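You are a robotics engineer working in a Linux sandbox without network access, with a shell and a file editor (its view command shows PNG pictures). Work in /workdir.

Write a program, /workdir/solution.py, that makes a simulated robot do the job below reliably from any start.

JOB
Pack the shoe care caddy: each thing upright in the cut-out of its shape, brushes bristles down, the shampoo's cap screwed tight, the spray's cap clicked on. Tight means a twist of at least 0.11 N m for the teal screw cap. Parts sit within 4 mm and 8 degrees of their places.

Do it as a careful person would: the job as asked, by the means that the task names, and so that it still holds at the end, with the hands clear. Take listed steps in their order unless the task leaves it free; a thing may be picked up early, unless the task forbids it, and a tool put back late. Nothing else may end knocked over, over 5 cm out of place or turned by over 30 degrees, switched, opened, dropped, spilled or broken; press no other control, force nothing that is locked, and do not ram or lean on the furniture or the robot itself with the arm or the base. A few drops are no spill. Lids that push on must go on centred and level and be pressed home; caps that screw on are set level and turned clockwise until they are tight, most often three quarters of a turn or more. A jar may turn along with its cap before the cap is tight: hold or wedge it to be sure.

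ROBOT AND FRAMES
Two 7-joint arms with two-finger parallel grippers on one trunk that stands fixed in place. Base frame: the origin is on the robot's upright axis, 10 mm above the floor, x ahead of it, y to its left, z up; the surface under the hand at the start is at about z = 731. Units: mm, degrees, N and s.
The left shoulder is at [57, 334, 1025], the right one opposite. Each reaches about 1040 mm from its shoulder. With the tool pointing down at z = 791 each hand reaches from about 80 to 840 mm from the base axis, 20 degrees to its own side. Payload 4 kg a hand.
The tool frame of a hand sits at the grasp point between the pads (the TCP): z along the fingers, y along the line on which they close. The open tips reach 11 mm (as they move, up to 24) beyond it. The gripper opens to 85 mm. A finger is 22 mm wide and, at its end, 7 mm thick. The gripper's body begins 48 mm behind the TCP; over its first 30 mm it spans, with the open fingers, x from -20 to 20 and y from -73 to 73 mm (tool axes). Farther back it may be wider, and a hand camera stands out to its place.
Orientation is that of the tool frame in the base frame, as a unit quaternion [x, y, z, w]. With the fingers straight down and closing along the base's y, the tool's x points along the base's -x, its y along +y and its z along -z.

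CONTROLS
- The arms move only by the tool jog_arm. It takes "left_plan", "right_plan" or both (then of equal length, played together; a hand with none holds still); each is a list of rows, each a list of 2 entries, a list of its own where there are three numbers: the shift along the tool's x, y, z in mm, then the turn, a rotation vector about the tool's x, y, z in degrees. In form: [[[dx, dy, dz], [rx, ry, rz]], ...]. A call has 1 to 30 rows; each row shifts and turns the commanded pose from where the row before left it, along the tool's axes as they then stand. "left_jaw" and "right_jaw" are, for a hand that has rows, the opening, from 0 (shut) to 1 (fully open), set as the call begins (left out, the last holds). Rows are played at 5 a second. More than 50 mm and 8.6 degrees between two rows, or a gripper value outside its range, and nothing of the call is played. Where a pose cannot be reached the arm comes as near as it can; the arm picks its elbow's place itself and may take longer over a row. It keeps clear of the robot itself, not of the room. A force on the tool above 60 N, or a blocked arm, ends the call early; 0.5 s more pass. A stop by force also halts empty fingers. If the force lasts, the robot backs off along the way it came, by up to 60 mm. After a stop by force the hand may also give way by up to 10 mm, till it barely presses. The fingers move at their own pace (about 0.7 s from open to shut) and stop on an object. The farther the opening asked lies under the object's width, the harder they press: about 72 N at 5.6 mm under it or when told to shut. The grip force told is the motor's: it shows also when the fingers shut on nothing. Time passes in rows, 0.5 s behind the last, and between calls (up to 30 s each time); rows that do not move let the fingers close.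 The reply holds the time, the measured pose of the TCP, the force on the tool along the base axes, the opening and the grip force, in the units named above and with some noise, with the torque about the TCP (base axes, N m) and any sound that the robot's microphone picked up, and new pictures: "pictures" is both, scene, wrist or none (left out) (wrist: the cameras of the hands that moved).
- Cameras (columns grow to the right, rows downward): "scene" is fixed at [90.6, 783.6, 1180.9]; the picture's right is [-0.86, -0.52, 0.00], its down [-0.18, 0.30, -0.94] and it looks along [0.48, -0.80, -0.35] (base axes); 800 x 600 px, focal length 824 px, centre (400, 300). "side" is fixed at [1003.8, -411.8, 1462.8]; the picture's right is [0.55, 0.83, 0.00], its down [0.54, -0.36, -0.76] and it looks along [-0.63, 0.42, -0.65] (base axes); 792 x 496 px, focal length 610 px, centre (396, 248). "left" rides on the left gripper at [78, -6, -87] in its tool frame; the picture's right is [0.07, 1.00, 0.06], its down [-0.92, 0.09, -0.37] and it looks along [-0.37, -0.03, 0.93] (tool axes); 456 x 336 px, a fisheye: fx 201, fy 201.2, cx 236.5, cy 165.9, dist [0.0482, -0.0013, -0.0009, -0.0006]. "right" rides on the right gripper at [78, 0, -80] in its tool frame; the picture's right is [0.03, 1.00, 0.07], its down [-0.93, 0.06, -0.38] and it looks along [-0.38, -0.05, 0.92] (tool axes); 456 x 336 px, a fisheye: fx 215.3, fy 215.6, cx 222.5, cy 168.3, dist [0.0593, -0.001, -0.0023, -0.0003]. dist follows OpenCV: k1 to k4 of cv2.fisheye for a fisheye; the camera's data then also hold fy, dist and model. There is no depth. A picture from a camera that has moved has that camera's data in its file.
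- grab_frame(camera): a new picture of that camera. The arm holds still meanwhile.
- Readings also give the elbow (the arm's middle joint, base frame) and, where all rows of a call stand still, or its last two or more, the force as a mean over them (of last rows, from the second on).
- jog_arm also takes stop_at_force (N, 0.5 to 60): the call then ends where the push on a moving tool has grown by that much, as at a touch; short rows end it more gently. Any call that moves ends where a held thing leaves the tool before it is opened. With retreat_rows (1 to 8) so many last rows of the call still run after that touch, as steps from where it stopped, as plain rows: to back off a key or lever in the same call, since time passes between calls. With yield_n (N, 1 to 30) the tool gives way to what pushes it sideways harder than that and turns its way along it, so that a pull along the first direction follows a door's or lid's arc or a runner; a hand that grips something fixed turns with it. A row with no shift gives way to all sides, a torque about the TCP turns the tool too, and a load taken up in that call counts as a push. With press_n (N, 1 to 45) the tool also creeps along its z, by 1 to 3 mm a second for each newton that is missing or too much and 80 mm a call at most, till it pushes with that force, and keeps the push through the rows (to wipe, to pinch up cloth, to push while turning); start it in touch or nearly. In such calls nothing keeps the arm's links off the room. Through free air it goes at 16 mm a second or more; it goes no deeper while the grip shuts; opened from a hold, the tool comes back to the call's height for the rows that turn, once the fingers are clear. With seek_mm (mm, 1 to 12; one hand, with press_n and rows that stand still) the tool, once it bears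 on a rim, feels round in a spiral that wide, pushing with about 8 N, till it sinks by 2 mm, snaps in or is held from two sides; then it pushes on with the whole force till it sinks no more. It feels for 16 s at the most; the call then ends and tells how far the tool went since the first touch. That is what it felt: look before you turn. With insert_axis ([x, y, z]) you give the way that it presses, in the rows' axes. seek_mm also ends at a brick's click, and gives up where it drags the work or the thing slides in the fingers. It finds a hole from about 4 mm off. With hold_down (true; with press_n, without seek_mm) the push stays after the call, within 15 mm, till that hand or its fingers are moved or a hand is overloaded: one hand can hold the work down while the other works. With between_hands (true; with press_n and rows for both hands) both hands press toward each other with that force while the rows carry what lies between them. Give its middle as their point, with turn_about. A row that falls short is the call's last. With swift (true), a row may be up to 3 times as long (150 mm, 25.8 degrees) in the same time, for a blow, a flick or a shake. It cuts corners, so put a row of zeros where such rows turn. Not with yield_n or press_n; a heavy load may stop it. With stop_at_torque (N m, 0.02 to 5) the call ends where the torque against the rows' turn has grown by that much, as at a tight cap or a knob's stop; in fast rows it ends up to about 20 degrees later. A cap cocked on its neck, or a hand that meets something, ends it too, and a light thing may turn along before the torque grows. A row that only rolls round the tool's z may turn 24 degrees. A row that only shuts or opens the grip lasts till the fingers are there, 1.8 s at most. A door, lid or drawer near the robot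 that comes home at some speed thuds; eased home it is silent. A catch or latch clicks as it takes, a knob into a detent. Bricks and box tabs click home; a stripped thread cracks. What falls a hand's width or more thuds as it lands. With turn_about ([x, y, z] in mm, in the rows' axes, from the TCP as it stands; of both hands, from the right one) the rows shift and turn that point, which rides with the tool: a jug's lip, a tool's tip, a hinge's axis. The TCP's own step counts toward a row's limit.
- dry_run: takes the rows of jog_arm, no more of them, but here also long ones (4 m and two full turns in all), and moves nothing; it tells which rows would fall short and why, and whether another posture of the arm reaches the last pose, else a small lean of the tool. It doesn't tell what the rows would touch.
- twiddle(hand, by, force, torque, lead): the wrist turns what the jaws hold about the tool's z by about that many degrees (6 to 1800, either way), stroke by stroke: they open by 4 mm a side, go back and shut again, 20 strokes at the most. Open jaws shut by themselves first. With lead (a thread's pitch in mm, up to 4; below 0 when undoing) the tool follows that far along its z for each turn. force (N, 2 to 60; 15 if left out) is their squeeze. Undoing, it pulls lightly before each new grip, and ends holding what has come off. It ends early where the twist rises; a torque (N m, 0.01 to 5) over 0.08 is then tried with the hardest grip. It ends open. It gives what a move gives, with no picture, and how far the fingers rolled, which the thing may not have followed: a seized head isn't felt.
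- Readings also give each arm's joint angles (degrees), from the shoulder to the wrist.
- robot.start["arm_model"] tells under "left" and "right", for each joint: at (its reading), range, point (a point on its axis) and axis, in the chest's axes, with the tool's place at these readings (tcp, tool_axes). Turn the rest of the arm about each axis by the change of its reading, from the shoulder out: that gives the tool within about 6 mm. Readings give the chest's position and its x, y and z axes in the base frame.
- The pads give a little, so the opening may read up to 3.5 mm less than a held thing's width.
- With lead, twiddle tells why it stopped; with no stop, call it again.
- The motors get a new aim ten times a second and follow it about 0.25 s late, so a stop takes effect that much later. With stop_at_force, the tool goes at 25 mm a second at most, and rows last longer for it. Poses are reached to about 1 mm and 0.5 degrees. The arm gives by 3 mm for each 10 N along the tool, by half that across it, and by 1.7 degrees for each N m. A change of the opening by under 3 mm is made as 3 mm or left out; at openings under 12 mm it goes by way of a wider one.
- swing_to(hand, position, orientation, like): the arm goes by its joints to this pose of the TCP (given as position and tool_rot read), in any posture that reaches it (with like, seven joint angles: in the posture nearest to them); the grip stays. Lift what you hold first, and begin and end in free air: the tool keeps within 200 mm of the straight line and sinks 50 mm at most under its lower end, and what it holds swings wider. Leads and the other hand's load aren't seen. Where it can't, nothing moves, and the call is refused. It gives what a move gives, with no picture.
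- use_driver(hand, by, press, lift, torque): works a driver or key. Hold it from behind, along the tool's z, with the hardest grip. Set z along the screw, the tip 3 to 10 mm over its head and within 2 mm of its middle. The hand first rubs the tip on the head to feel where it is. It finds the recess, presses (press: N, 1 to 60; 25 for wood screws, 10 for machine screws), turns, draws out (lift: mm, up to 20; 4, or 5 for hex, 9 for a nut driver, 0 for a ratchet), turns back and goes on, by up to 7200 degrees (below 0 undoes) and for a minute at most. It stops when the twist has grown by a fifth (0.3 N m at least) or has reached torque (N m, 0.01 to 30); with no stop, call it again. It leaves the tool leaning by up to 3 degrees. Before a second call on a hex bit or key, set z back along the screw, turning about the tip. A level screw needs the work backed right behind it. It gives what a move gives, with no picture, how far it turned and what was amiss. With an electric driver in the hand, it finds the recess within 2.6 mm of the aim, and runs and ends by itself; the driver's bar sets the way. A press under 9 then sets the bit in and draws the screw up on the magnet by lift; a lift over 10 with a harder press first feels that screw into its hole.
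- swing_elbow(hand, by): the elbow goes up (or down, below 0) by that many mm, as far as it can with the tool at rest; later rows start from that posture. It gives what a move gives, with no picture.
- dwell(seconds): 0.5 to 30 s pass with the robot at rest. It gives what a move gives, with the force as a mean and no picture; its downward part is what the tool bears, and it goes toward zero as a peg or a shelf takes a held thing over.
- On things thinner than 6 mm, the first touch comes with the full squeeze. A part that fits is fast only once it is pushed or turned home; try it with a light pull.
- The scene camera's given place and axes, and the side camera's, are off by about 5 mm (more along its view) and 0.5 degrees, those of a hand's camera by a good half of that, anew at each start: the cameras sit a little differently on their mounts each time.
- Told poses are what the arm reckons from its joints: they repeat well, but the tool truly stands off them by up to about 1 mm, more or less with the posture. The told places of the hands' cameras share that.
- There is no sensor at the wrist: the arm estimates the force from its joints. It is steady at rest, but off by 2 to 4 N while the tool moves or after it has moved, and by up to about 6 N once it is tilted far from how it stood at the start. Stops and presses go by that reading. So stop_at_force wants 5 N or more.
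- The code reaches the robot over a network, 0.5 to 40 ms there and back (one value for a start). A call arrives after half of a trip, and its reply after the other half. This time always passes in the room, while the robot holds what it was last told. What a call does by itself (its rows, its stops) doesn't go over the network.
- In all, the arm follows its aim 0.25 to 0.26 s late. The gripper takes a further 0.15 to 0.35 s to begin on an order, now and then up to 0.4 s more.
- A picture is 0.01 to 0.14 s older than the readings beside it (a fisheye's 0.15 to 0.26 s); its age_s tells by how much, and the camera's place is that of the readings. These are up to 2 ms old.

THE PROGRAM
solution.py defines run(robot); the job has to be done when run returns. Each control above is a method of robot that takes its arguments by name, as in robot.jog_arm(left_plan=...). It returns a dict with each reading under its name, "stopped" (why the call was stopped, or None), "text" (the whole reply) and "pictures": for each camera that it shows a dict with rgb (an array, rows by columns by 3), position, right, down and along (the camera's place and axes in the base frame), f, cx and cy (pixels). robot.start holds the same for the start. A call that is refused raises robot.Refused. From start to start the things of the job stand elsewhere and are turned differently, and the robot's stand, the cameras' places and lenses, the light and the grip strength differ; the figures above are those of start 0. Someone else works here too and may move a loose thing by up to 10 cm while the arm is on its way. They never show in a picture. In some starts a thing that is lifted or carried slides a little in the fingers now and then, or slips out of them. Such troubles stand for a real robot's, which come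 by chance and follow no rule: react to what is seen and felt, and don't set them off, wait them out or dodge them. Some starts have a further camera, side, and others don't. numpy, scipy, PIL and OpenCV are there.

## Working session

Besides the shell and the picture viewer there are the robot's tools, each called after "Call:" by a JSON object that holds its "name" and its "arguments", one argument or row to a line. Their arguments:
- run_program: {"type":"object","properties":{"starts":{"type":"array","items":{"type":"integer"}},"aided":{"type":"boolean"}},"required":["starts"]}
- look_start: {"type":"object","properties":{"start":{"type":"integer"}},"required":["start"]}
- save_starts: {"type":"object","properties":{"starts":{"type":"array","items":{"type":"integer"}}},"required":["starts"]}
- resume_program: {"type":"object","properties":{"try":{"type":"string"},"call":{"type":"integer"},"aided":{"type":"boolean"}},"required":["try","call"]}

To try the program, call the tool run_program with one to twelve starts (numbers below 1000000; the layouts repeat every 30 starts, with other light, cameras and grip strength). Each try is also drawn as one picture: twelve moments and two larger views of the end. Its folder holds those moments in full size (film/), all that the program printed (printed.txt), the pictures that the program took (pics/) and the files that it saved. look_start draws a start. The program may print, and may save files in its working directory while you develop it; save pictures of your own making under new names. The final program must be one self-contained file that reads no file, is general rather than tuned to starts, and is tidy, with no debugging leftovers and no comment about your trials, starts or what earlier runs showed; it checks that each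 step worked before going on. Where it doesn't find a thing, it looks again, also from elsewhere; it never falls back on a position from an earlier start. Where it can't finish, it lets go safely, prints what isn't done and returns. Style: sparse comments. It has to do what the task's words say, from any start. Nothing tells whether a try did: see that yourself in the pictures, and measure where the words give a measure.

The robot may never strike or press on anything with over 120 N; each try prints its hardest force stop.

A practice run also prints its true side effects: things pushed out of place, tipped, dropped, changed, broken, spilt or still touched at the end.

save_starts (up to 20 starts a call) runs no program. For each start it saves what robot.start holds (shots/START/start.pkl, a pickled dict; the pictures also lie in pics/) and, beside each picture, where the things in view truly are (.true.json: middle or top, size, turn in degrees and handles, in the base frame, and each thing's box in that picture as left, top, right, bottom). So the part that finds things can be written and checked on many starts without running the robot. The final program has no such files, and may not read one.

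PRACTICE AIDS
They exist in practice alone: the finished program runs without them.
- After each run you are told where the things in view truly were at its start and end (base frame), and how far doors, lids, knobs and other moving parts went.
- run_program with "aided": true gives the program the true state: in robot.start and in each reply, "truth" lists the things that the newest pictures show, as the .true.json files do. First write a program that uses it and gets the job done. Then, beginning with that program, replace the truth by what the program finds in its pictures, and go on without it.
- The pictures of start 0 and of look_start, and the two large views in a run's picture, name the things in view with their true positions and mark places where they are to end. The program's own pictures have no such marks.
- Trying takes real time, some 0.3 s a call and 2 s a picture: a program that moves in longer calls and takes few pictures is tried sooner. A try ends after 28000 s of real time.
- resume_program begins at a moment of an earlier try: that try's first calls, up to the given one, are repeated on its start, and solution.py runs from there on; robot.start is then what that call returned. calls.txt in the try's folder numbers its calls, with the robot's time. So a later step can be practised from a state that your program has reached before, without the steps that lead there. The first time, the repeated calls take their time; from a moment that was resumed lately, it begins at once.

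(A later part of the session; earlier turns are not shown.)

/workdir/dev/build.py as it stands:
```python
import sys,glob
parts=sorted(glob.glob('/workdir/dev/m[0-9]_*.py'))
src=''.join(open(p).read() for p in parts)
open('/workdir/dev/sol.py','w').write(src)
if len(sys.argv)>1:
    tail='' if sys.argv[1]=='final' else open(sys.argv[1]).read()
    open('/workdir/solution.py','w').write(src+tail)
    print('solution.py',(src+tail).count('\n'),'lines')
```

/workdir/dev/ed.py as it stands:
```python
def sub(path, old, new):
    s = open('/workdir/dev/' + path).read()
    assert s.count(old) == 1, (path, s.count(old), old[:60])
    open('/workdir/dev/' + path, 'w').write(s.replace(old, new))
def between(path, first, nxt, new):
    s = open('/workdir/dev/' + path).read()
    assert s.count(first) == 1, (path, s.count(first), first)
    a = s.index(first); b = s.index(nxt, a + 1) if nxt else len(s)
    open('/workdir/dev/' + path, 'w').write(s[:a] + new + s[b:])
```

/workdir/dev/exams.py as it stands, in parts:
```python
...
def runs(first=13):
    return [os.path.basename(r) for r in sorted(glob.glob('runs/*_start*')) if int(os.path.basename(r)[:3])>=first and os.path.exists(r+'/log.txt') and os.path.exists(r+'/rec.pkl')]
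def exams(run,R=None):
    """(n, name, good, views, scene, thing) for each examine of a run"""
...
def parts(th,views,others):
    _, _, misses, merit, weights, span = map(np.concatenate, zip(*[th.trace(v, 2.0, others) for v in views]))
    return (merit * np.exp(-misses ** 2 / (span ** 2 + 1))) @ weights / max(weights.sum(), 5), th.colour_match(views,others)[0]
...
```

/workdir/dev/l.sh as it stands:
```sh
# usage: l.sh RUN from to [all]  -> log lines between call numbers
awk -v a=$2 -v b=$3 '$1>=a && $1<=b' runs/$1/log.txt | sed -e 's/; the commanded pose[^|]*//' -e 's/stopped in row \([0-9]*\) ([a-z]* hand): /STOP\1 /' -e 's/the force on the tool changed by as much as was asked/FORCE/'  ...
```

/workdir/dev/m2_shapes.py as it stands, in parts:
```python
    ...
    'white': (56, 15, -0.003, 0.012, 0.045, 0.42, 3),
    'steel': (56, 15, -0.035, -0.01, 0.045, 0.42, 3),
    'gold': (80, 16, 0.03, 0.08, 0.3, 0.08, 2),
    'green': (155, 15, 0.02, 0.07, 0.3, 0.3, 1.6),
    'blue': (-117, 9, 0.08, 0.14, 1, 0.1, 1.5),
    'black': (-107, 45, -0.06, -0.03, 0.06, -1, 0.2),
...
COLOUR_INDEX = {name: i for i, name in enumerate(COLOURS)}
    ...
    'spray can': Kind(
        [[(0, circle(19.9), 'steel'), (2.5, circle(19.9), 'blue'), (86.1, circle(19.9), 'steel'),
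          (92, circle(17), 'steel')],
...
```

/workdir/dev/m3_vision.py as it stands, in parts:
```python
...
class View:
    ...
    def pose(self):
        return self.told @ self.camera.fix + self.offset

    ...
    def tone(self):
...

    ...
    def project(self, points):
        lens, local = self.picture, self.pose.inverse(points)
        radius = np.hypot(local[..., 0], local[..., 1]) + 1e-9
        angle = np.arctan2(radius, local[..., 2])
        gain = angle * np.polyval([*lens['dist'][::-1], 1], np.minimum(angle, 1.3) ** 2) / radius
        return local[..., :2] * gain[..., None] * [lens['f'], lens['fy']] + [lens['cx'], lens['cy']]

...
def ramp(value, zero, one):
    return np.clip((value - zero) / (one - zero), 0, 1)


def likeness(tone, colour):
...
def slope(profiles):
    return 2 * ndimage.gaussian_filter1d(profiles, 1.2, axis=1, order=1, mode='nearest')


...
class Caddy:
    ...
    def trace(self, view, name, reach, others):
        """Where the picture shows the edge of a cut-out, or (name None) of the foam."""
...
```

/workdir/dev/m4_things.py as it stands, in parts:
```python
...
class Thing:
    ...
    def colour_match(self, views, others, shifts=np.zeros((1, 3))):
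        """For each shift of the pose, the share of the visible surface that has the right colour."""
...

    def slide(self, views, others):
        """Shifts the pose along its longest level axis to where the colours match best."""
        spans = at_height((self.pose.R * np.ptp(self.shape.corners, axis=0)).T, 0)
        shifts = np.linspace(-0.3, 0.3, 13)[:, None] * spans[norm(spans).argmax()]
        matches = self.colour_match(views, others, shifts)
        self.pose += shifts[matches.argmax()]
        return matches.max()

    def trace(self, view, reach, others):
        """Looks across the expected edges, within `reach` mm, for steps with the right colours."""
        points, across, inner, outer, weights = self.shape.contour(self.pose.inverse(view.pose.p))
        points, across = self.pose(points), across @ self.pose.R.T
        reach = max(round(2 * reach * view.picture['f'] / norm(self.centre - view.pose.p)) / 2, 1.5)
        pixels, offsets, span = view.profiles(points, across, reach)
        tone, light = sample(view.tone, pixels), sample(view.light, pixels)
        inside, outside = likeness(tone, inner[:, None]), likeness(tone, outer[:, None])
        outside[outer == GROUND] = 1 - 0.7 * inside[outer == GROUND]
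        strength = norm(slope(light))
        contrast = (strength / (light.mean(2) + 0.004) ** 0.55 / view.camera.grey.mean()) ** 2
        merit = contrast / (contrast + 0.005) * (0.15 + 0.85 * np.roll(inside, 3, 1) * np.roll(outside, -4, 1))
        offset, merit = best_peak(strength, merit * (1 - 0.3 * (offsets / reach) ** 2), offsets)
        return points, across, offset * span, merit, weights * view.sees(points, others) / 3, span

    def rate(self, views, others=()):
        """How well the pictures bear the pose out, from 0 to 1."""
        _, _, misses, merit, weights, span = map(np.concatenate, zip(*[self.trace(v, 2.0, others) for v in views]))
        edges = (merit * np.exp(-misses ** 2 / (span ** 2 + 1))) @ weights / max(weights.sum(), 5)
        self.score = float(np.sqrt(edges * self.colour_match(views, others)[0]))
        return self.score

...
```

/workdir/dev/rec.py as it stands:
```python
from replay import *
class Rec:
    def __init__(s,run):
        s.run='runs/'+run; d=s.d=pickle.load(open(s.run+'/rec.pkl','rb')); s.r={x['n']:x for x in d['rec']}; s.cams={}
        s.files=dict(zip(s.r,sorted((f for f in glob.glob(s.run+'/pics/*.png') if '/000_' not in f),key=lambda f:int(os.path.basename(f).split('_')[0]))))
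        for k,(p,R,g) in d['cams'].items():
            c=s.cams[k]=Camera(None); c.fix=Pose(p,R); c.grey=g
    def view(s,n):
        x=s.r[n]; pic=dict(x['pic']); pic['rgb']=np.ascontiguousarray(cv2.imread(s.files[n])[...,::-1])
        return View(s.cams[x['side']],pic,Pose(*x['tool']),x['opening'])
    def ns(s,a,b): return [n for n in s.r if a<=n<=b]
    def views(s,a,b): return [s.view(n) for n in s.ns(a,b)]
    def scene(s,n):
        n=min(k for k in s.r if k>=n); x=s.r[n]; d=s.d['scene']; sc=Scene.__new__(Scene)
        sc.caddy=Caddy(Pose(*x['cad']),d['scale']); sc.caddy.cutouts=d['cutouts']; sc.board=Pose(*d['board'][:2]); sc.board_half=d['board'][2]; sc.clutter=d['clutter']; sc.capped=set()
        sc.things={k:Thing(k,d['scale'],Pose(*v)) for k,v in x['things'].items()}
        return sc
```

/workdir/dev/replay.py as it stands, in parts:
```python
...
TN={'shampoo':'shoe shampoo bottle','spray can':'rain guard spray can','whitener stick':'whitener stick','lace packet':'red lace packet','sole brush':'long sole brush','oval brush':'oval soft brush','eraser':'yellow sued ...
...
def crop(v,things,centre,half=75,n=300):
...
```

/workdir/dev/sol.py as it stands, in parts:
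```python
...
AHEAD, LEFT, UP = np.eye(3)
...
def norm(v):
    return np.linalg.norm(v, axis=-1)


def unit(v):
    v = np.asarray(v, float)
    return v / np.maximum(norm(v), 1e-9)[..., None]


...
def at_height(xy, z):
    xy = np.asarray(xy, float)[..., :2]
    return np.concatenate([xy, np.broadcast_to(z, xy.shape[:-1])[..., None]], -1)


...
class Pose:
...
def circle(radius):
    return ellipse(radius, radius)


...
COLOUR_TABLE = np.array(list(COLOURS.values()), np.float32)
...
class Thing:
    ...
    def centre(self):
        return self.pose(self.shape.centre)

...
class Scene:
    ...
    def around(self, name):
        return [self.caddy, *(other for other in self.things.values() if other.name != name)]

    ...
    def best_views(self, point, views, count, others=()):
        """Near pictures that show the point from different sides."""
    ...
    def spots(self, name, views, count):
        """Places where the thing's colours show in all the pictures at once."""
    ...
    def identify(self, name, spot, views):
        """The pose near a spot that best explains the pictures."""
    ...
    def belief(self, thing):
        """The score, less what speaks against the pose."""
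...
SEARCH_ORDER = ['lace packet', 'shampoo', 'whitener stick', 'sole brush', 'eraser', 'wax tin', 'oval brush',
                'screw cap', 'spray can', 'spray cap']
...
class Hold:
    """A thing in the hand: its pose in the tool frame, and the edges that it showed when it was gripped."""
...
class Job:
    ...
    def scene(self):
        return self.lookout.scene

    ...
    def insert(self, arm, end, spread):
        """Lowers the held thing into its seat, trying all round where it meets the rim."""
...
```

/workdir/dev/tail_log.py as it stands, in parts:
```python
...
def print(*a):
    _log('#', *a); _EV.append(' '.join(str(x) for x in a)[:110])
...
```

View /tmp/v.png

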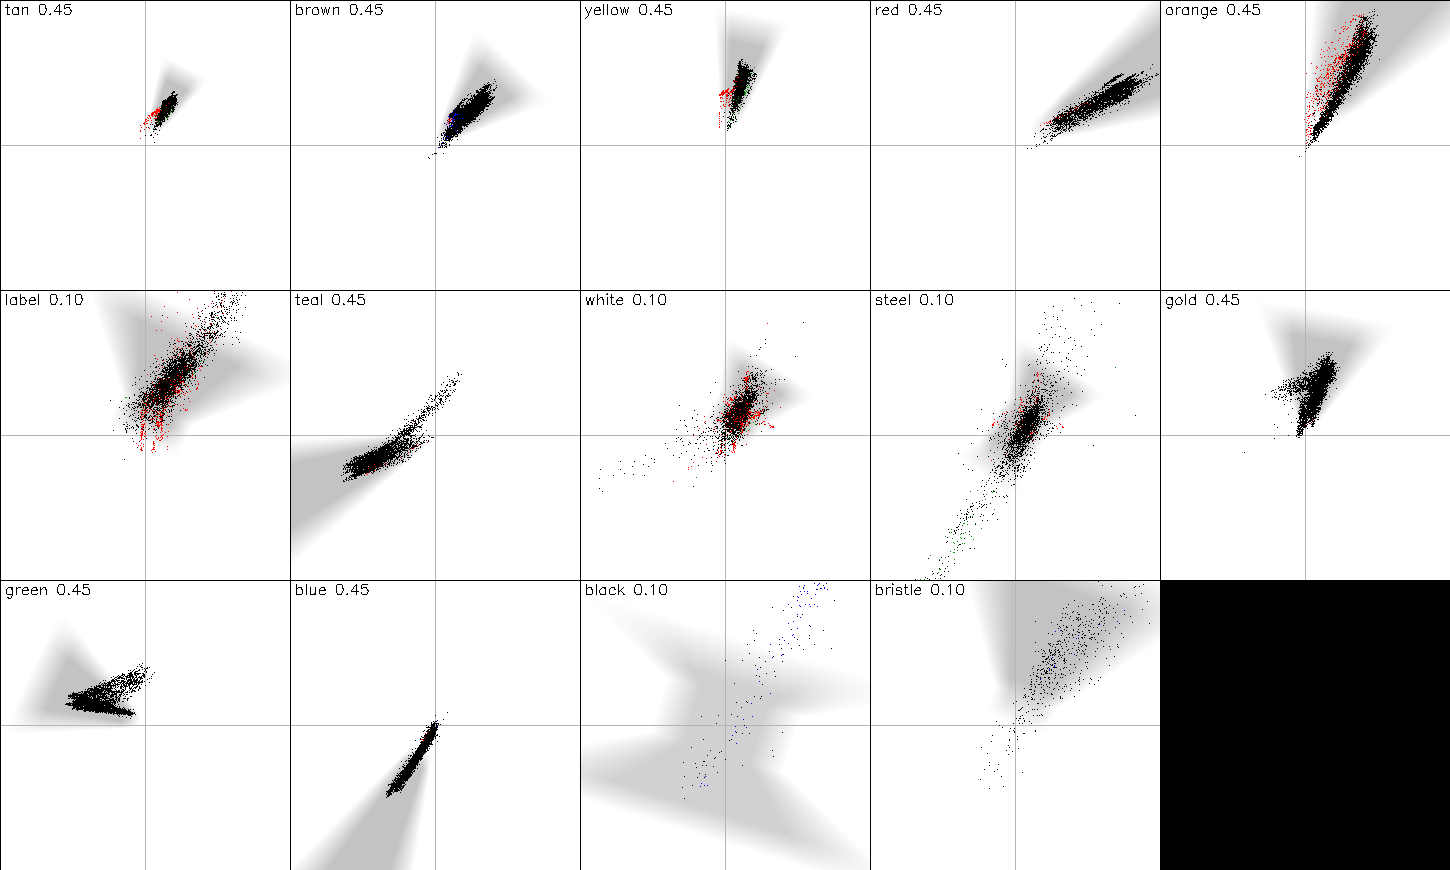

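```bash
cd /workdir/dev; python - <<'EOF'
from ed import *
between('m3_vision.py','    def tone(self):','    @cached_property\n    def grain','''    def tone(self):
        """Red against green, yellow against blue and brightness, freed of the camera's colour cast; and glare."""
        smooth = cv2.GaussianBlur(self.rgb, (0, 0), 0.7)
        r, g, b = cv2.split(smooth / self.camera.grey)
        total, glare = r + g + b, ramp(smooth.max(2), 0.88, 0.98)
        return cv2.merge([(r - g) / (total + 0.3), ((r + g) / 2 - b) / (total + 0.3), total / 3, glare])

''')
between('m3_vision.py','def likeness(','def slope(','''def likeness(tone, colour):
    hue, tolerance, begins, sure, ends, least, most = np.moveaxis(COLOUR_TABLE[colour], -1, 0)
    chroma, doubt = (tone[..., 0] + 1j * tone[..., 1]) * np.exp(-1j * np.radians(hue)), 0.035 * tone[..., 3]
    width = 0.004 + np.maximum(np.abs(chroma.real), 0.02) * np.tan(np.radians(tolerance))
    return (ramp(chroma.real + doubt, begins, sure) * ramp(chroma.real - doubt, ends * 1.3, ends)
            * ramp(np.abs(chroma.imag) - doubt, 2 * width, width)
            * ramp(tone[..., 2], least - 0.1, least) * ramp(tone[..., 2], most * 1.6, most))


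''')
EOF
cd ..; python dev/build.py dev/tail_log.py; export OMP_NUM_THREADS=1 OPENBLAS_NUM_THREADS=1; cat > dev/t_find.py <<'EOF'
from exams import *
def survey_views(run,R,gain=None):
    first=min(int(l.split()[0]) for l in open('runs/'+run+'/log.txt') if '< examine' in l or '< survey' in l)
    ns=R.ns(0,first)[:18]; V=[R.view(n) for n in ns]; sc=R.scene(first+1)
    if gain:
        for c in R.cams.values():
            k=gain/c.grey.mean(); c.grey=(c.grey*k).astype(np.float32)
            for v in V:
                if v.camera is c: v.picture['rgb']=np.clip(v.picture['rgb']*k,0,255).astype(np.uint8)
    return V,sc,R.r[ns[-1]]['truth']
if __name__=='__main__':
  for run in eval(sys.argv[1]):
    R=Rec(run); V,sc,T=survey_views(run,R,float(sys.argv[2])); sc.things={}; out=[]
    for name in SEARCH_ORDER:
        good,bad,rank=[],[0],-1
        for k,spot in enumerate(sc.spots(name,V,8)):
            th=sc.identify(name,spot,V)
            if th is None: continue
            if norm(th.centre-T[TN[name]]['centre'])<8:
                good.append(th); rank=k if rank<0 else rank
            else: bad.append(sc.belief(th))
        b=max(map(sc.belief,good),default=0)
        out.append('%s %2.0f/%2.0f%s'%(name[:2]+name[-2:],100*b,100*max(bad),' ' if rank==0 else '#%d'%rank))
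        if good: sc.things[name]=max(good,key=sc.belief)
    print('%-11s'%run,' '.join(out),flush=True)
EOF
python - <<'EOF'
import glob,cv2,numpy as np
m=sorted((round(float(np.percentile(cv2.imread(f)[60:200,120:330].mean(2),85))),f.split('/')[1]) for f in glob.glob('shots/*/pics/000_right.png')+glob.glob('shots/*/pics/000_left.png'))
print(len(m),m[:8],m[len(m)//2],m[-10:])
EOF
(python dev/t_find.py 'runs(15)' 0 > /tmp/p1.txt 2>&1 &) ; python dev/t_find.py 'runs(15)' 0.8 > /tmp/p2.txt 2>&1; sleep 10; cat /tmp/p1.txt; echo; cat /tmp/p2.txt
```

```text
solution.py 1954 lines
80 [(81, '29'), (82, '49'), (90, '20'), (106, '40'), (109, '20'), (118, '21'), (120, '21'), (121, '31')] (150, '30') [(206, '17'), (210, '27'), (211, '13'), (218, '29'), (221, '10'), (221, '15'), (227, '22'), (230, '26'), (231, '9'), (235, '30')]
015_start8  laet 84/28  shoo 72/20  whck 67/17#1 sosh 80/42  erer 84/47  wain 73/51  ovsh 79/46  scap 86/ 0  span 51/21  spap 84/28 
016_start1  laet 86/20  shoo 64/55#2 whck 45/29#1 sosh 71/28  erer 77/44  wain 70/49#1 ovsh 60/33  scap 78/ 0  span  0/31#-1 spap 79/37 
016_start17 laet 85/38  shoo 76/19  whck 68/17  sosh 79/44  erer 86/42  wain 69/41#1 ovsh 80/39  scap 75/ 0  span 56/ 9  spap 85/28 
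016_start19 laet 86/32  shoo 61/29#1 whck 47/25#1 sosh 80/37  erer 84/42  wain 61/52  ovsh 46/32#2 scap 77/ 0  span 33/ 0  spap 79/45 
016_start6  laet 74/13  shoo 73/29#1 whck 67/21  sosh 80/58  erer 80/44  wain 71/47#1 ovsh 60/39#1 scap 61/ 0  span 50/17  spap 78/23 
017_start10 laet 85/23  shoo 76/22#1 whck 58/26  sosh 78/38  erer 84/47  wain 62/48#1 ovsh 76/41  scap 68/ 0  span 56/16  spap 78/39 
017_start12 laet 85/30  shoo 70/34  whck 60/20  sosh 71/34  erer 81/40  wain 63/38#1 ovsh 58/45  scap 75/ 0  span 52/24  spap 78/21 
017_start16 laet 87/29  shoo 73/17  whck 68/18  sosh 74/47  erer 86/45  wain 73/52#1 ovsh 75/41  scap 73/ 0  span 55/21  spap 78/17 
017_start17 laet 85/36  shoo 75/20  whck 69/18  sosh 77/39  erer 84/45  wain 70/43#1 ovsh 79/38  scap 78/ 0  span 55/ 8  spap 84/23 
017_start2  laet 82/25  shoo 70/15  whck 64/15  sosh 75/25  erer 81/39  wain 67/48#2 ovsh 69/34  scap 73/ 0  span 56/12  spap 78/25 
017_start3  laet 81/35  shoo 50/16  whck 56/12#1 sosh 69/52  erer 79/40  wain 65/43#3 ovsh 67/37  scap 69/ 0  span 49/18  spap 75/33 
017_start4  laet 87/34  shoo 70/23#1 whck 63/18#1 sosh 76/32  erer 85/42  wain 65/51#1 ovsh 65/29#1 scap 75/ 0  span  0/32#-1 spap 80/19 
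017_start5  laet 87/38  shoo 66/21  whck 63/15  sosh 81/35  erer 83/46  wain 73/53#3 ovsh 71/40  scap 76/ 0  span 53/20  spap 82/32 

015_start8  laet 81/25  shoo 70/29  whck 67/26#1 sosh 78/43  erer 79/50  wain 74/50#3 ovsh 80/42  scap 85/ 0  span 50/28  spap 63/36 
016_start1  laet 81/26  shoo 63/54#2 whck 45/28#1 sosh 67/32  erer 76/44  wain 70/49#1 ovsh 63/21  scap 78/ 5  span 32/23  spap 71/32 
016_start17 laet 83/36  shoo 75/21  whck 69/19  sosh 78/42  erer 83/42  wain 72/41#1 ovsh 80/39  scap 75/ 0  span 55/ 8  spap 78/36 
016_start19 laet 86/34  shoo 60/30#1 whck 48/25#1 sosh 80/38  erer 83/44  wain 62/46  ovsh 48/21#2 scap 76/ 0  span 34/26  spap 78/38 
016_start6  laet 72/14  shoo 70/30#1 whck 67/22  sosh 78/37  erer 79/45  wain 71/45#2 ovsh 71/39#1 scap 61/ 0  span 48/20  spap 67/38 
017_start10 laet 81/22  shoo 67/24#1 whck 58/34  sosh 75/38  erer 80/48  wain 62/53#3 ovsh 76/36  scap 67/ 0  span 54/15  spap 75/35 
017_start12 laet 80/29  shoo 59/26  whck 59/32  sosh 72/38  erer 76/38  wain 63/38#1 ovsh 60/45  scap 74/ 0  span 50/23  spap 72/31 
017_start16 laet 85/30  shoo 72/25  whck 70/26  sosh 75/48  erer 83/42  wain 72/42#3 ovsh 76/38#2 scap 74/ 0  span 54/24  spap 65/37 
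017_start17 laet 81/34  shoo 74/21  whck 70/19  sosh 78/64  erer 81/46  wain 73/42#1 ovsh 79/37  scap 77/ 0  span 54/ 9  spap 78/35 
017_start2  laet 81/25  shoo 65/23  whck 64/20  sosh 76/40  erer 79/39  wain 69/47#2 ovsh 69/36  scap 74/ 0  span 53/17  spap 75/36 
017_start3  laet 77/33  shoo 51/23  whck 56/13#1 sosh 70/53  erer 76/41  wain 72/45#2 ovsh 66/36#2 scap 70/ 0  span 49/18  spap 76/33 
017_start4  laet 84/29  shoo 67/23#1 whck 64/19#1 sosh 77/37  erer 85/39  wain 66/49#2 ovsh 64/39#2 scap 76/ 0  span  0/34#-1 spap 79/38 
017_start5  laet 85/37  shoo 63/28  whck 61/20  sosh 82/35  erer 82/45  wain 74/50#3 ovsh 72/39  scap 77/ 0  span 53/16  spap 79/33 
```

```bash
cd /workdir; export OMP_NUM_THREADS=1 OPENBLAS_NUM_THREADS=1; cat > /tmp/a.py <<'EOF'
import sys; sys.path.insert(0,'/workdir/dev')
from t_find import *
def crop2(v,th,others,half=80,n=250):
    uv=v.project(th.centre); k=n/2/(half*v.picture['f']/norm(th.centre-v.pose.p))
    M=np.array([[k,0,n/2-k*uv[0]],[0,k,n/2-k*uv[1]]])
    im=cv2.warpAffine(v.picture['rgb'],M,(n,n),flags=cv2.INTER_CUBIC)
    pts,ac,miss,merit,w,span=th.trace(v,2.0,others); g=merit*np.exp(-miss**2/(span**2+1))
    for q,m in zip(v.project(pts[w>0])*k+M[:,2],g[w>0]):
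        cv2.circle(im,tuple((q*16).round().astype(int)),14,(int(255*(1-m)),int(255*m),0),-1,cv2.LINE_AA,4)
    return im[...,::-1]
rows=[]
for run in ('017_start4','016_start1','016_start19'):
    R=Rec(run); V,sc,T=survey_views(run,R)
    n,name,views,s2,th=next(e for e in exams(run,R) if e[1]=='spray can')
    sc.things.pop(name,None); o=sc.around(name)
    print(run,th.centre,[ (s.round(), (lambda t:t and (t.centre.round(),round(t.pose.tilt),round(t.score,2)))(sc.identify(name,s,V))) for s in sc.spots(name,V,3)])
    bv=sc.best_views(th.centre,V,5,o); print(len(bv),parts(th,bv,o),parts(th,views,o))
    rows.append(np.hstack([crop2(v,th,o) for v in (bv*3)[:4]+views[:2]]))
cv2.imwrite('/tmp/v.png',np.vstack(rows))
EOF
python /tmp/a.py
```

```text
017_start4 [ 514.27 -320.3   754.56] [(array([ 514., -306.,  709.]), (array([ 509., -306.,  755.]), 0, 0.27)), (array([ 496., -348.,  697.]), (array([ 497., -345.,  743.]), 0, 0.32)), (array([ 538., -264.,  751.]), (array([ 519., -305.,  719.]), 90, 0.14))]
5 (np.float64(0.4103413088216731), np.float64(0.778028503898274)) (np.float64(0.4481851779598726), np.float64(0.6969771219913271))
016_start1 [ 366.86 -380.91  719.72] [(array([ 370., -372.,  675.]), (array([ 361., -372.,  720.]), 0, 0.31)), (array([ 349., -413.,  675.]), (array([ 344., -409.,  720.]), 0, 0.24)), (array([ 402., -338.,  716.]), (array([ 370., -365.,  685.]), 90, 0.11))]
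4 (np.float64(0.3459058538594483), np.float64(0.7590847803778672)) (np.float64(0.3791348286272957), np.float64(0.7951099453079451))
016_start19 [ 458.09 -572.81  723.02] [(array([ 463., -560.,  739.]), (array([ 458., -573.,  723.]), 90, 0.43)), (array([ 459., -608.,  712.]), (array([ 458., -573.,  723.]), 90, 0.43)), (array([ 467., -512.,  756.]), (array([ 458., -565.,  723.]), 90, 0.29))]
4 (np.float64(0.28637396148091016), np.float64(0.6525342604219048)) (np.float64(0.36154864655578156), np.float64(0.7450065765500364))
```

View /tmp/v.png

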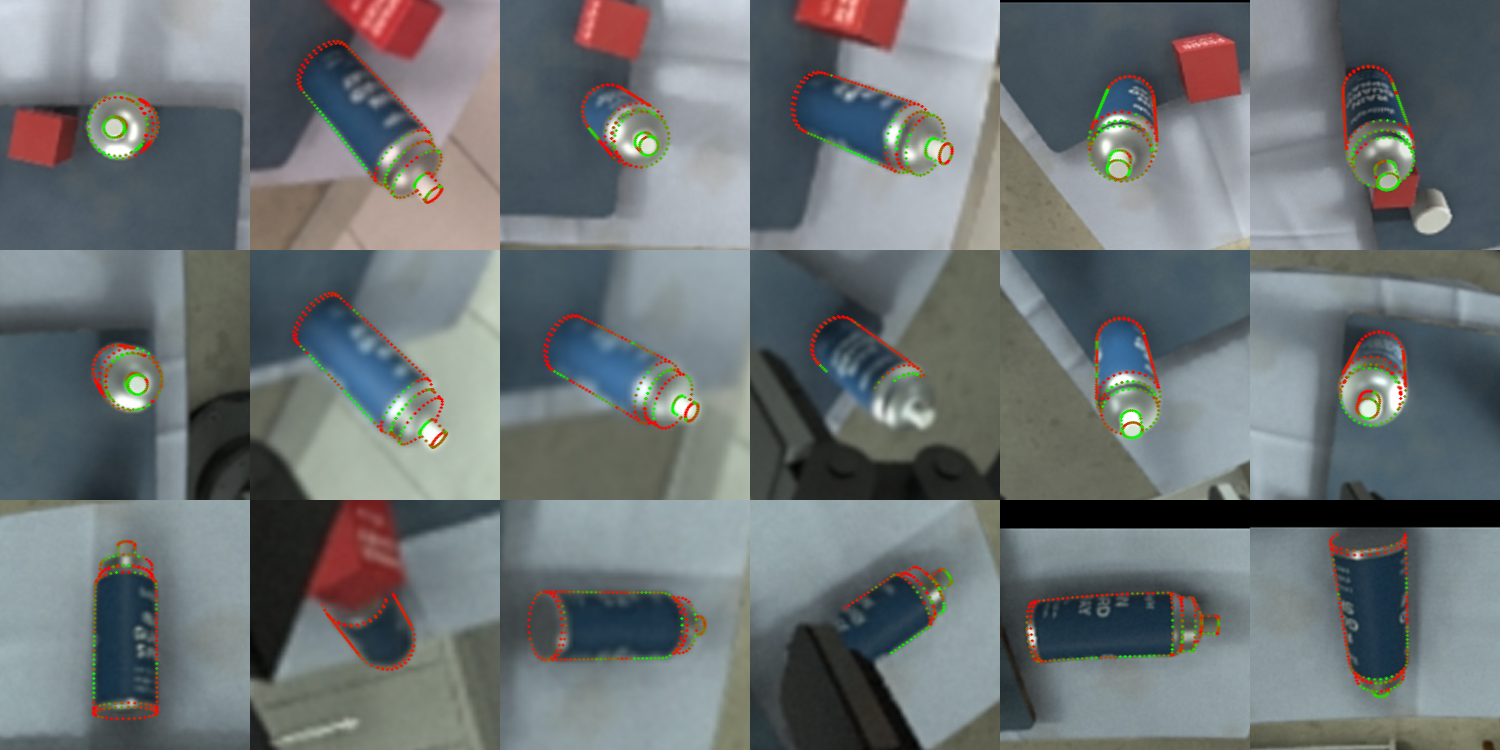

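```bash
cd /workdir/dev; python - <<'EOF'
from ed import *
sub('m2_shapes.py',"[[(0, circle(19.9), 'steel'), (2.5, circle(19.9), 'blue'),","[[(0, circle(17.5), 'steel'), (1.5, circle(19.9), 'blue'),")
between('m4_things.py','    def slide(self, views, others):','    def trace(','''    def slide(self, views, others):
        """Shifts the pose along its longest level axis, and across it, to where the colours match best."""
        spans = at_height((self.pose.R * np.ptp(self.shape.corners, axis=0)).T, 0)
        longest = spans[norm(spans).argmax()]
        for span in (0.4 * longest, 16 * unit(np.cross(longest, UP))):
            shifts = np.linspace(-span, span, 13)
            matches = self.colour_match(views, others, shifts) - norm(shifts) / 2000
            self.pose += shifts[matches.argmax()]
        return matches.max()

''')
EOF
cd ..; python dev/build.py dev/tail_log.py; export OMP_NUM_THREADS=1 OPENBLAS_NUM_THREADS=1; cat > /tmp/a.py <<'EOF'
import sys; sys.path.insert(0,'/workdir/dev')
from t_find import *
name='spray can'; res={}
opts=[(0.08,0.14,0.42),(0.08,0.14,0.2),(0.06,0.12,0.3),(0.04,0.11,0.3)]
for run in runs(15):
    R=Rec(run); V,sc,T=survey_views(run,R); sc.things.pop(name,None)
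    ex=[e for e in exams(run,R) if e[1]==name]
    for o in opts:
        COLOUR_TABLE[COLOUR_INDEX['blue'],2:4]=o[:2]; COLOUR_TABLE[COLOUR_INDEX['steel'],5]=o[2]
        good,bad=[0],[0]
        for spot in sc.spots(name,V,8):
            th=sc.identify(name,spot,V)
            if th: (good if norm(th.centre-T[TN[name]]['centre'])<5 else bad).append(sc.belief(th))
        e=min([th.rate(v,s.around(name)) for _,_,v,s,th in ex],default=0)
        res.setdefault(o,[]).append('%2.0f/%2.0f/%2.0f'%(100*max(good),100*max(bad),100*e))
for o in opts: print(o,' '.join(res[o]))
EOF
python /tmp/a.py
```

```text
solution.py 1956 lines
(0.08, 0.14, 0.42) 56/18/57 54/24/55 61/15/ 0 34/ 0/51 57/12/56 63/23/55 56/33/53 63/44/56 62/15/63 61/15/51 55/25/56 60/34/57 59/17/55
(0.08, 0.14, 0.2) 56/18/57 54/24/55 61/15/ 0 34/ 0/51 57/12/56 63/23/55 56/33/53 63/44/56 62/15/63 61/15/51 55/25/56 60/34/57 59/17/55
(0.06, 0.12, 0.3) 62/32/60 58/25/57 65/17/ 0 40/15/52 60/18/58 65/15/58 60/35/55 67/35/58 65/17/66 64/16/53 59/21/59 63/36/60 62/19/57
(0.04, 0.11, 0.3) 65/20/64 61/22/59 67/17/ 0 44/17/52 61/18/60 67/15/61 63/17/57 68/21/61 67/18/68 65/17/56 61/34/62 64/18/63 64/16/59
```

```bash
cd /workdir/dev; python - <<'EOF'
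from ed import *
sub('m2_shapes.py',"'blue': (-117, 9, 0.08, 0.14,","'blue': (-117, 9, 0.05, 0.11,")
sub('m2_shapes.py',"'steel': (56, 15, -0.035, -0.01, 0.045, 0.42, 3)","'steel': (56, 15, -0.035, -0.01, 0.045, 0.3, 3)")
EOF
cd ..; python dev/build.py dev/tail_log.py; grep -n "===\|reach_for\|make_room" runs/017_start10/log.txt | cut -c1-150 | sed -n '22,60p'
```

```text
solution.py 1956 lines
377: 280  540.8 > advance === screw cap
394: 295  576.0 > make_room (None, 'screw cap')
405: 303  609.2 > reach_for left cost 0.9 w 28.7 grasp [ 0.  0. 77.] lean 0/0 end [571. 177. 718.]
443: 334  662.7 > reach_for right cost 8.2 w 24.5 grasp [-20.   0.   6.] lean 15/15 end [420. -31. 731.]
467: 352  700.9 > advance === spray can
476: 359  719.7 > reach_for right cost 0.1 w 38.7 grasp [ 0.  0. 88.] lean 0/0 end [625. -59. 730.]
500: 375  740.2 > advance === spray can
509: 381  753.1 > advance === spray cap
517: 387  766.0 > reach_for right cost 0.1 w 38.1 grasp [ 0.  0. 33.] lean 0/0 end [626. -61. 819.]
542: 404  787.2 > advance === spray cap
551: 410  794.5 > advance === spray cap
574: 428  821.6 > advance === shampoo
584: 436  841.1 > reach_for left cost 0.1 w 28.7 grasp [ 0.  0. 77.] lean 0/0 end [625.  12. 730.]
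608: 452  860.4 > advance === shampoo
618: 459  877.7 > advance === screw cap
636: 475  910.7 > reach_for right cost 19.4 w 24.5 grasp [-17.   0.  11.] lean 0/0 end [ 411. -143.  731.]
659: 492  938.5 > advance === screw cap
677: 508  983.4 > reach_for right cost 14.5 w 24.5 grasp [17.  0. 24.] lean 45/45 end [623.  13. 816.]
844: 630 1118.5 > advance === screw cap
926: 699 1224.1 > advance === screw cap
```

```bash
cd /workdir; sh dev/l.sh 017_start10 459 545 | cut -c1-190; sh dev/l.sh 017_start10 620 650 all | cut -c1-170 | head -14
```

```text
 459 877.7 < refit 1.00 n 3 [574.75 -77.65 743.96] yaw 91.02
 459 877.7 < examine shampoo at [623.3 12.9 779.5] tilt 0 sc 0.73 | err [-0.7 -0.1 -0.5] tilt 0 yaw -0.6 belief 0.73 goal miss [-0.1 0.4 0.3]
 459 877.7 > advance === screw cap
 475 910.7 < examine screw cap at [409.1 -29.2 730.9] tilt 90 sc 0.80 | err [ 0.1 -0.2 -1.1] tilt 90 yaw 0.0 belief 0.76 
 475 910.7 > reach_for right cost 19.4 w 24.5 grasp [-17. 0. 11.] lean 0/0 end [ 411. -143. 731.]
 478 922.9 < track screw cap at [409.2 -29.3 731.6] tilt 90 sc 0.80 | err [ 0.2 -0.3 -0.4] tilt 90 yaw 0.0
 480 923.8 < track screw cap at [409.2 -29.4 731.7] tilt 90 sc 0.80 | err [ 0.2 -0.4 -0.3] tilt 90 yaw 0.0
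 482 925.7 < track screw cap at [409.3 -29.6 731.5] tilt 90 sc 0.80 | err [ 0.3 -0.6 -0.5] tilt 90 yaw 0.0
 487 932.0 < follow False [0. 0. 0.] [0. 0. 0.] err [ 0.2 -1.2 -0.8] tilt 90 yaw 0.0
 490 935.3 ! jog_a r 9 {stop_at_force: 6} [ 412. -131.5 748.7] yaw 90.2 [-0. -0.] F [-0.7 0.2 0.7] T [-0.19 -0.07 -0.02] w 24.8 52.7 STOP6 FORCE
 490 935.3 < lower screw cap gap 0.7 off [0.62 0.03]
 492 938.5 > advance === screw cap
 508 983.4 < examine screw cap at [ 413.2 -134.7 731.1] tilt 90 sc 0.81 | err [ 0.2 -0.7 -0.9] tilt 90 yaw 0.0 belief 0.77 
 508 983.4 > reach_for right cost 14.5 w 24.5 grasp [17. 0. 24.] lean 45/45 end [623. 13. 816.]
 510 991.9 < track screw cap at [ 413.3 -135. 732.2] tilt 90 sc 0.81 | err [ 0.3 -1. 0.2] tilt 90 yaw 0.0
 512 992.9 < track screw cap at [ 413.2 -135. 732.3] tilt 90 sc 0.81 | err [ 0.2 -1. 0.3] tilt 90 yaw 0.0
 514 994.8 < track screw cap at [ 413.3 -135.1 732.3] tilt 90 sc 0.81 | err [ 0.3 -1.1 0.3] tilt 90 yaw 0.0
 519 1003.1 < follow True [6.12 0. 6.11] [0. 0. 0.] err [ 8.4 -2.8 -0.1] tilt 1 yaw 0.0
 519 1003.1 < refit 0.98 n 1 [575.92 -78.71 745.17] yaw 91.12
 521 1004.6 < follow False [6.12 0. 6.11] [0. 0. 0.] err [ 8.4 -3. 0. ] tilt 1 yaw 0.0
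 521 1004.6 < refit 0.95 n 1 [576.41 -79.07 744.92] yaw 91.02
 524 1008.4 ! jog_a r 17 {stop_at_force: 6} [599.8 18.2 853. ] yaw 165.9 [-11. -44.] F [0.9 2.3 2.2] T [-0.28 0.07 -0.26] w 24.8 52.9 STOP8 FORCE
 524 1008.4 < lower screw cap gap 11.5 off [0.55 0.32]
 528 1012.8 ! jog_a r 17 {stop_at_force: 6} [601. 18. 853.2] yaw 166.0 [-11. -43.] F [-0.1 2.1 2.7] T [-0.3 0.03 -0.4 ] w 24.8 52.5 STOP9 FORCE
 528 1012.8 < lower screw cap gap 11.5 off [0.26 0.4 ]
 532 1017.0 ! jog_a r 17 {stop_at_force: 6} [598.7 18.9 853.2] yaw 165.7 [-11. -44.] F [0.6 3.1 3. ] T [-0.36 0.2 -0.29] w 24.8 52.8 STOP8 FORCE
 532 1017.0 < lower screw cap gap 11.7 off [ 0.27 -0.03]
 536 1021.1 ! jog_a r 17 {stop_at_force: 6} [599.7 16.3 853.4] yaw 165.9 [-11. -44.] F [-0.6 1.8 2.8] T [-0.22 0.02 -0.14] w 24.8 52.5 STOP7 FORCE
 536 1021.1 < lower screw cap gap 11.8 off [ 0.25 -0.33]
 540 1025.2 ! jog_a r 17 {stop_at_force: 6} [600.5 19.9 853.3] yaw 166.4 [-11. -44.] F [-1.5 0.6 4.5] T [ 0.14 0.07 -0.14] w 24.8 52.3 STOP7 FORCE
 540 1025.2 < lower screw cap gap 11.7 off [0.53 0.98]
 544 1029.6 ! jog_a r 17 {stop_at_force: 6} [598.1 16.4 853.3] yaw 165.9 [-11. -44.] F [1. 2.3 2.7] T [-0.23 0.08 -0.42] w 24.8 52.7 STOP8 FORCE
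 544 1029.6 < lower screw cap gap 11.7 off [ 0.01 -0.85]
 545 1030.3 < insert False gap 11.7
 620 1107.7 . jog_a r 1 {stop_at_force: 6} [600.7 18.2 862.2] yaw 165.9 [-11. -44.] F [-0.7 0.1 1.9] T [-0.13 -0.04 -0.15] w 24.8 52.2 
 621 1108.4 . jog_a r 1 {stop_at_force: 6} [600.9 18.3 857.9] yaw 166.0 [-11. -43.] F [-0.5 1.5 2.2] T [-0.28 0.11 -0.27] w 24.8 52.6 
 622 1110.5 ! jog_a r 17 {stop_at_force: 6} [601.7 19. 853.2] yaw 165.9 [-11. -44.] F [0.6 2.4 2.6] T [-0.27 0.11 -0.41] w 24.8 52.6 STOP8 FORCE
 622 1110.5 < lower screw cap gap 11.4 off [0.38 0.06]
 623 1111.2 . jog_a r 1 {} [601.6 18.7 861.8] yaw 165.8 [-11. -44.] F [1.7 2.4 1.2] T [-0.35 0.15 -0.38] w 24.8 52.3 
 623 1111.2 < insert False gap 11.4
 623 1111.2 ! SETBACK the screw cap did not go into its place
 624 1112.5 . jog_a r 4 {} [601.3 19.1 867. ] yaw 165.8 [-11. -44.] F [1.5 2.3 0.4] T [-0.32 0.01 -0.44] w 24.8 52.8 
 625 1112.5 < follow False [6.12 0. 6.11] [0. 0. 0.] err [ 8.8 -3.3 -0.2] tilt 2 yaw 0.0
 626 1113.4 . jog_a r 1 {stop_at_force: 6} [601.3 18.7 862.1] yaw 166.3 [-11. -44.] F [0.7 1.8 1. ] T [-0.25 -0.03 -0.3 ] w 24.8 52.6 
 627 1114.1 . jog_a r 1 {stop_at_force: 6} [601.5 19.4 858. ] yaw 166.3 [-10. -44.] F [0. 2.4 2. ] T [-0.23 0. -0.27] w 24.8 52.7 
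 628 1116.2 ! jog_a r 30 {stop_at_force: 6} [601.9 19.1 853.3] yaw 165.8 [-11. -44.] F [-0.1 0.9 1.5] T [-0.13 -0.18 -0.14] w 24.8 52.8 STOP8 FORCE
 628 1116.2 < lower screw cap gap 83.8 off [0.19 0.07]
 629 1117.6 . jog_a r 2 {right_jaw: 0.46} [601.9 19.2 853.3] yaw 165.8 [-11. -44.] F [-0.2 1.2 1.1] T [-0.13 -0.15 -0.15] w 38.9 0.1 
```

```bash
cd /workdir; export OMP_NUM_THREADS=1 OPENBLAS_NUM_THREADS=1; cat > /tmp/a.py <<'EOF'
import sys; sys.path.insert(0,'/workdir/dev')
from rec import *
R=Rec('017_start10'); ims=[]
ns=R.ns(508,632); print(ns)
for n in ns[1:11]:
    sc=R.scene(n); v=R.view(n); th=sc.things['screw cap']
    im=crop(v,[th,sc.things['shampoo']],th.centre,50); cv2.putText(im,str(n),(4,16),0,.6,(255,255,0)); ims.append(im[...,::-1])
ims+=[ims[0]*0]*(10-len(ims))
cv2.imwrite('/tmp/v.png',np.vstack([np.hstack(ims[:5]),np.hstack(ims[5:])]))
EOF
python /tmp/a.py
```

```text
[508, 510, 512, 514, 517, 519, 521, 547, 573, 599, 625, 632]
```

View /tmp/v.png

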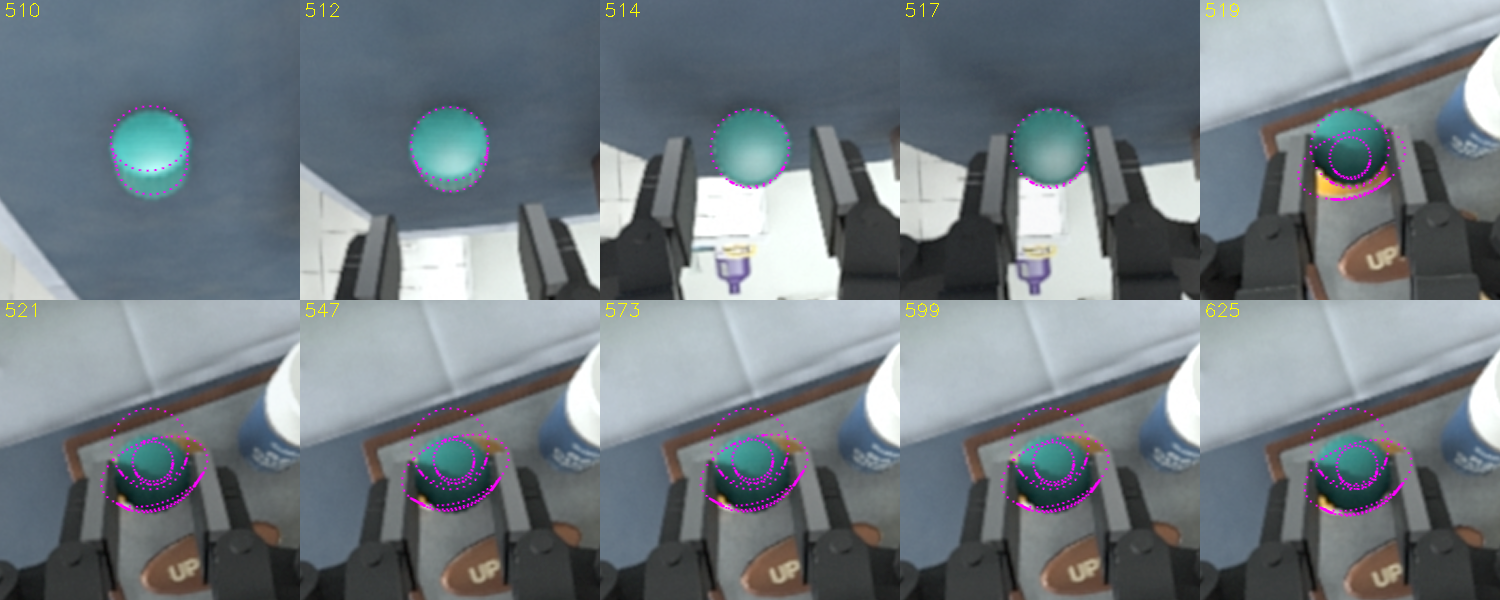

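```bash
cd /workdir; cat dev/holds.py; grep -h "follow" runs/017_*/log.txt | awk '{ if ($0 ~ /True/) print }' | cut -c1-150; sh dev/l.sh 017_start5 0 500 | grep -B3 -A12 "follow True.*stick\|follow True \[.* 1[0-9]\.\|follow True \[-\?1[0-9]\." | cut -c1-170 | head -30
```

```text
from rec import *
def holds(runs):
    """(run, name, ref n, ref view, pose at grip, n, view, true shift in tool frame, true tilt change)"""
    for run in runs:
        r=Rec(run); ref=None
        for n,x in r.r.items():
            if not x['hold']: ref=None; continue
            name=x['hold'][0]; t=x['truth'].get(TN[name]); tool=Pose(*x['tool'])
            if t is None: continue
            c=tool.inverse(np.array(t['centre'],float))
            if ref is None: ref=(n,r.view(n),Pose(*x['hold'][1:]),c,t['tilt']-(tool@Pose(*x['hold'][1:])).tilt); continue
            yield r,name,ref[0],ref[1],ref[2],n,r.view(n),c-ref[3],t['tilt']-(tool@ref[2]).tilt-ref[4]
ALL=[os.path.basename(f[:-8]) for f in sorted(glob.glob('runs/0[1-9]*/rec.pkl')) if int(f[5:8])>=13 and int(f[5:8])!=14]
if __name__=='__main__':
    k=0
    for r,name,n0,v0,P,n,v,d,dt in holds(sys.argv[1:] or ALL):
        k+=1
        if norm(d)>1.6 or abs(dt)>1.5: print(r.run,name,n0,n,'tool',d.round(1),'world',(v.tool.R@d).round(1),'tilt %.1f'%dt)
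    print(k)
 519 1003.1 < follow True [6.12 0.   6.11] [0. 0. 0.]  err [ 8.4 -2.8 -0.1] tilt 1 yaw 0.0
  69  160.6 < follow True [-0.01  0.    2.5 ] [0. 0. 0.]  err [ 0.5 -0.4  0.9] tilt 1 yaw -0.4
 287  562.5 < follow True [0.87 0.   4.94] [ 0.  -0.4  0. ]  err [ 0.  -0.2  1. ] tilt 0 yaw -0.2
 427  841.2 < follow True [-0.52  0.    1.93] [0. 0. 0.]  err [-2.1  0.3 -2.1] tilt 0 yaw 0.0
 152  299.6 < follow True [1.9  0.   2.65] [0.  1.9 0. ]  err [ 0.8 -0.5  0.2] tilt 2 yaw 0.4
  70  155.5 < follow True [0.02 0.   3.  ] [0. 0. 0.]  err [0.1 0.7 1.4] tilt 0 yaw 0.3
 132  267.3 < follow True [0.01 0.   3.  ] [0. 0. 0.]  err [0.1 0.3 0.6] tilt 0 yaw 0.1
 197  398.5 < follow True [-2.49  0.   17.19] [-0.  -3.4  0. ]  err [  0.5   0.2 -16.6] tilt 0 yaw 0.5
 199  399.9 < follow True [-0.29  0.    0.  ] [-0.  -0.4  0. ]  err [ 0.5 -0.6 -0.2] tilt 3 yaw -0.3
 201  401.3 < follow True [-7.48  0.   11.65] [ 0.  -9.8 -0. ]  err [  0.3   0.2 -11.7] tilt 0 yaw -0.0
 188 387.3 < track whitener stick at [743.7 288.6 817.5] tilt 0 sc 0.67 | err [-0.3 0.6 0.5] tilt 0 yaw -0.2
 190 388.4 < track whitener stick at [743.6 288.6 817.4] tilt 0 sc 0.67 | err [-0.4 0.6 0.4] tilt 0 yaw -0.1
 192 391.3 < track whitener stick at [743.6 288.6 817.5] tilt 0 sc 0.67 | err [-0.4 0.6 0.5] tilt 0 yaw -0.1
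 197 398.5 < follow True [-2.49 0. 17.19] [-0. -3.4 0. ] err [ 0.5 0.2 -16.6] tilt 0 yaw 0.5
 199 399.9 < follow True [-0.29 0. 0. ] [-0. -0.4 0. ] err [ 0.5 -0.6 -0.2] tilt 3 yaw -0.3
 201 401.3 < follow True [-7.48 0. 11.65] [ 0. -9.8 -0. ] err [ 0.3 0.2 -11.7] tilt 0 yaw -0.0
 204 405.3 < lower whitener stick gap -8.1 off [ 0.05 -0.1 ]
 206 408.5 > advance === whitener stick
 213 423.2 < examine whitener stick at [473. -4.6 817.5] tilt 0 sc 0.70 | err [-0. 0.4 0.5] tilt 0 yaw -1.6 belief 0.70 
 213 423.2 > reach_for right cost 0.1 w 24.7 grasp [ 0. 0. 60.] lean 0/0 end [698. -62. 789.]
 216 432.0 < track whitener stick at [473. -4.8 817.5] tilt 0 sc 0.70 | err [-0. 0.2 0.5] tilt 0 yaw -1.9
 218 432.9 < track whitener stick at [473. -4.9 817.3] tilt 0 sc 0.70 | err [-0. 0.1 0.3] tilt 0 yaw -1.9
 220 435.9 < track whitener stick at [473. -4.9 817.4] tilt 0 sc 0.70 | err [-0. 0.1 0.4] tilt 0 yaw -1.6
 225 440.8 < follow False [0. 0. 0.] [0. 0. 0.] err [-0.7 -0.3 0.6] tilt 0 yaw -0.8
 225 440.8 < refit 0.97 n 1 [638.22 -22.66 802.4 ] yaw 95.28
 228 446.3 ! jog_a r 18 {stop_at_force: 6} [697.5 -61.7 849.1] yaw -174.8 [ 0. -0.] F [-0.1 -1.2 -0.2] T [ 0.1 -0.09 0.13] w 26.0 27.6 STOP17 FORCE
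 228 446.3 < lower whitener stick gap 1.1 off [-0.06 0.3 ]
 228 446.3 < insert True gap 1.1
```

```bash
cd /workdir; export OMP_NUM_THREADS=1 OPENBLAS_NUM_THREADS=1; cat > /tmp/a.py <<'EOF'
import sys; sys.path.insert(0,'/workdir/dev')
from rec import *
R=Rec('017_start5'); ims=[]; gs=[]
ns=R.ns(193,201); x=R.r[ns[0]]; P=Pose(*x['hold'][1:]); s=R.d['scene']['scale']
H=Hold(Thing('whitener stick',s,P),24.7,P,R.view(ns[0]))
for n in ns:
    v=R.view(n); th=Thing('whitener stick',s,v.tool@P)
    im=crop(v,[th],th.centre+15*UP,55,330); cv2.putText(im,str(n),(4,16),0,.6,(255,255,0)); ims.append(im[...,::-1])
    g=(norm(v.grain)*255).astype(np.uint8); g=np.dstack([g,g,(g*.5+127*(1-v.open_view)).astype(np.uint8)])
    if n==ns[0]:
        for q in v.project(v.tool(H.points)).round().astype(int): g[q[1],q[0]]=(255,0,0)
    v.picture['rgb']=g; gs.append(crop(v,[],th.centre+15*UP,55,330)[...,::-1])
cv2.imwrite('/tmp/v.png',np.vstack([np.hstack(ims),np.hstack(gs)])); print(len(H.points))
EOF
python /tmp/a.py
```

```text
Traceback (most recent call last):
  File "/tmp/a.py", line 4, in <module>
    ns=R.ns(193,201); x=R.r[ns[0]]; P=Pose(*x['hold'][1:]); s=R.d['scene']['scale']
                                            ~~~~~~~~~^^^^
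TypeError: 'NoneType' object is not subscriptable
```

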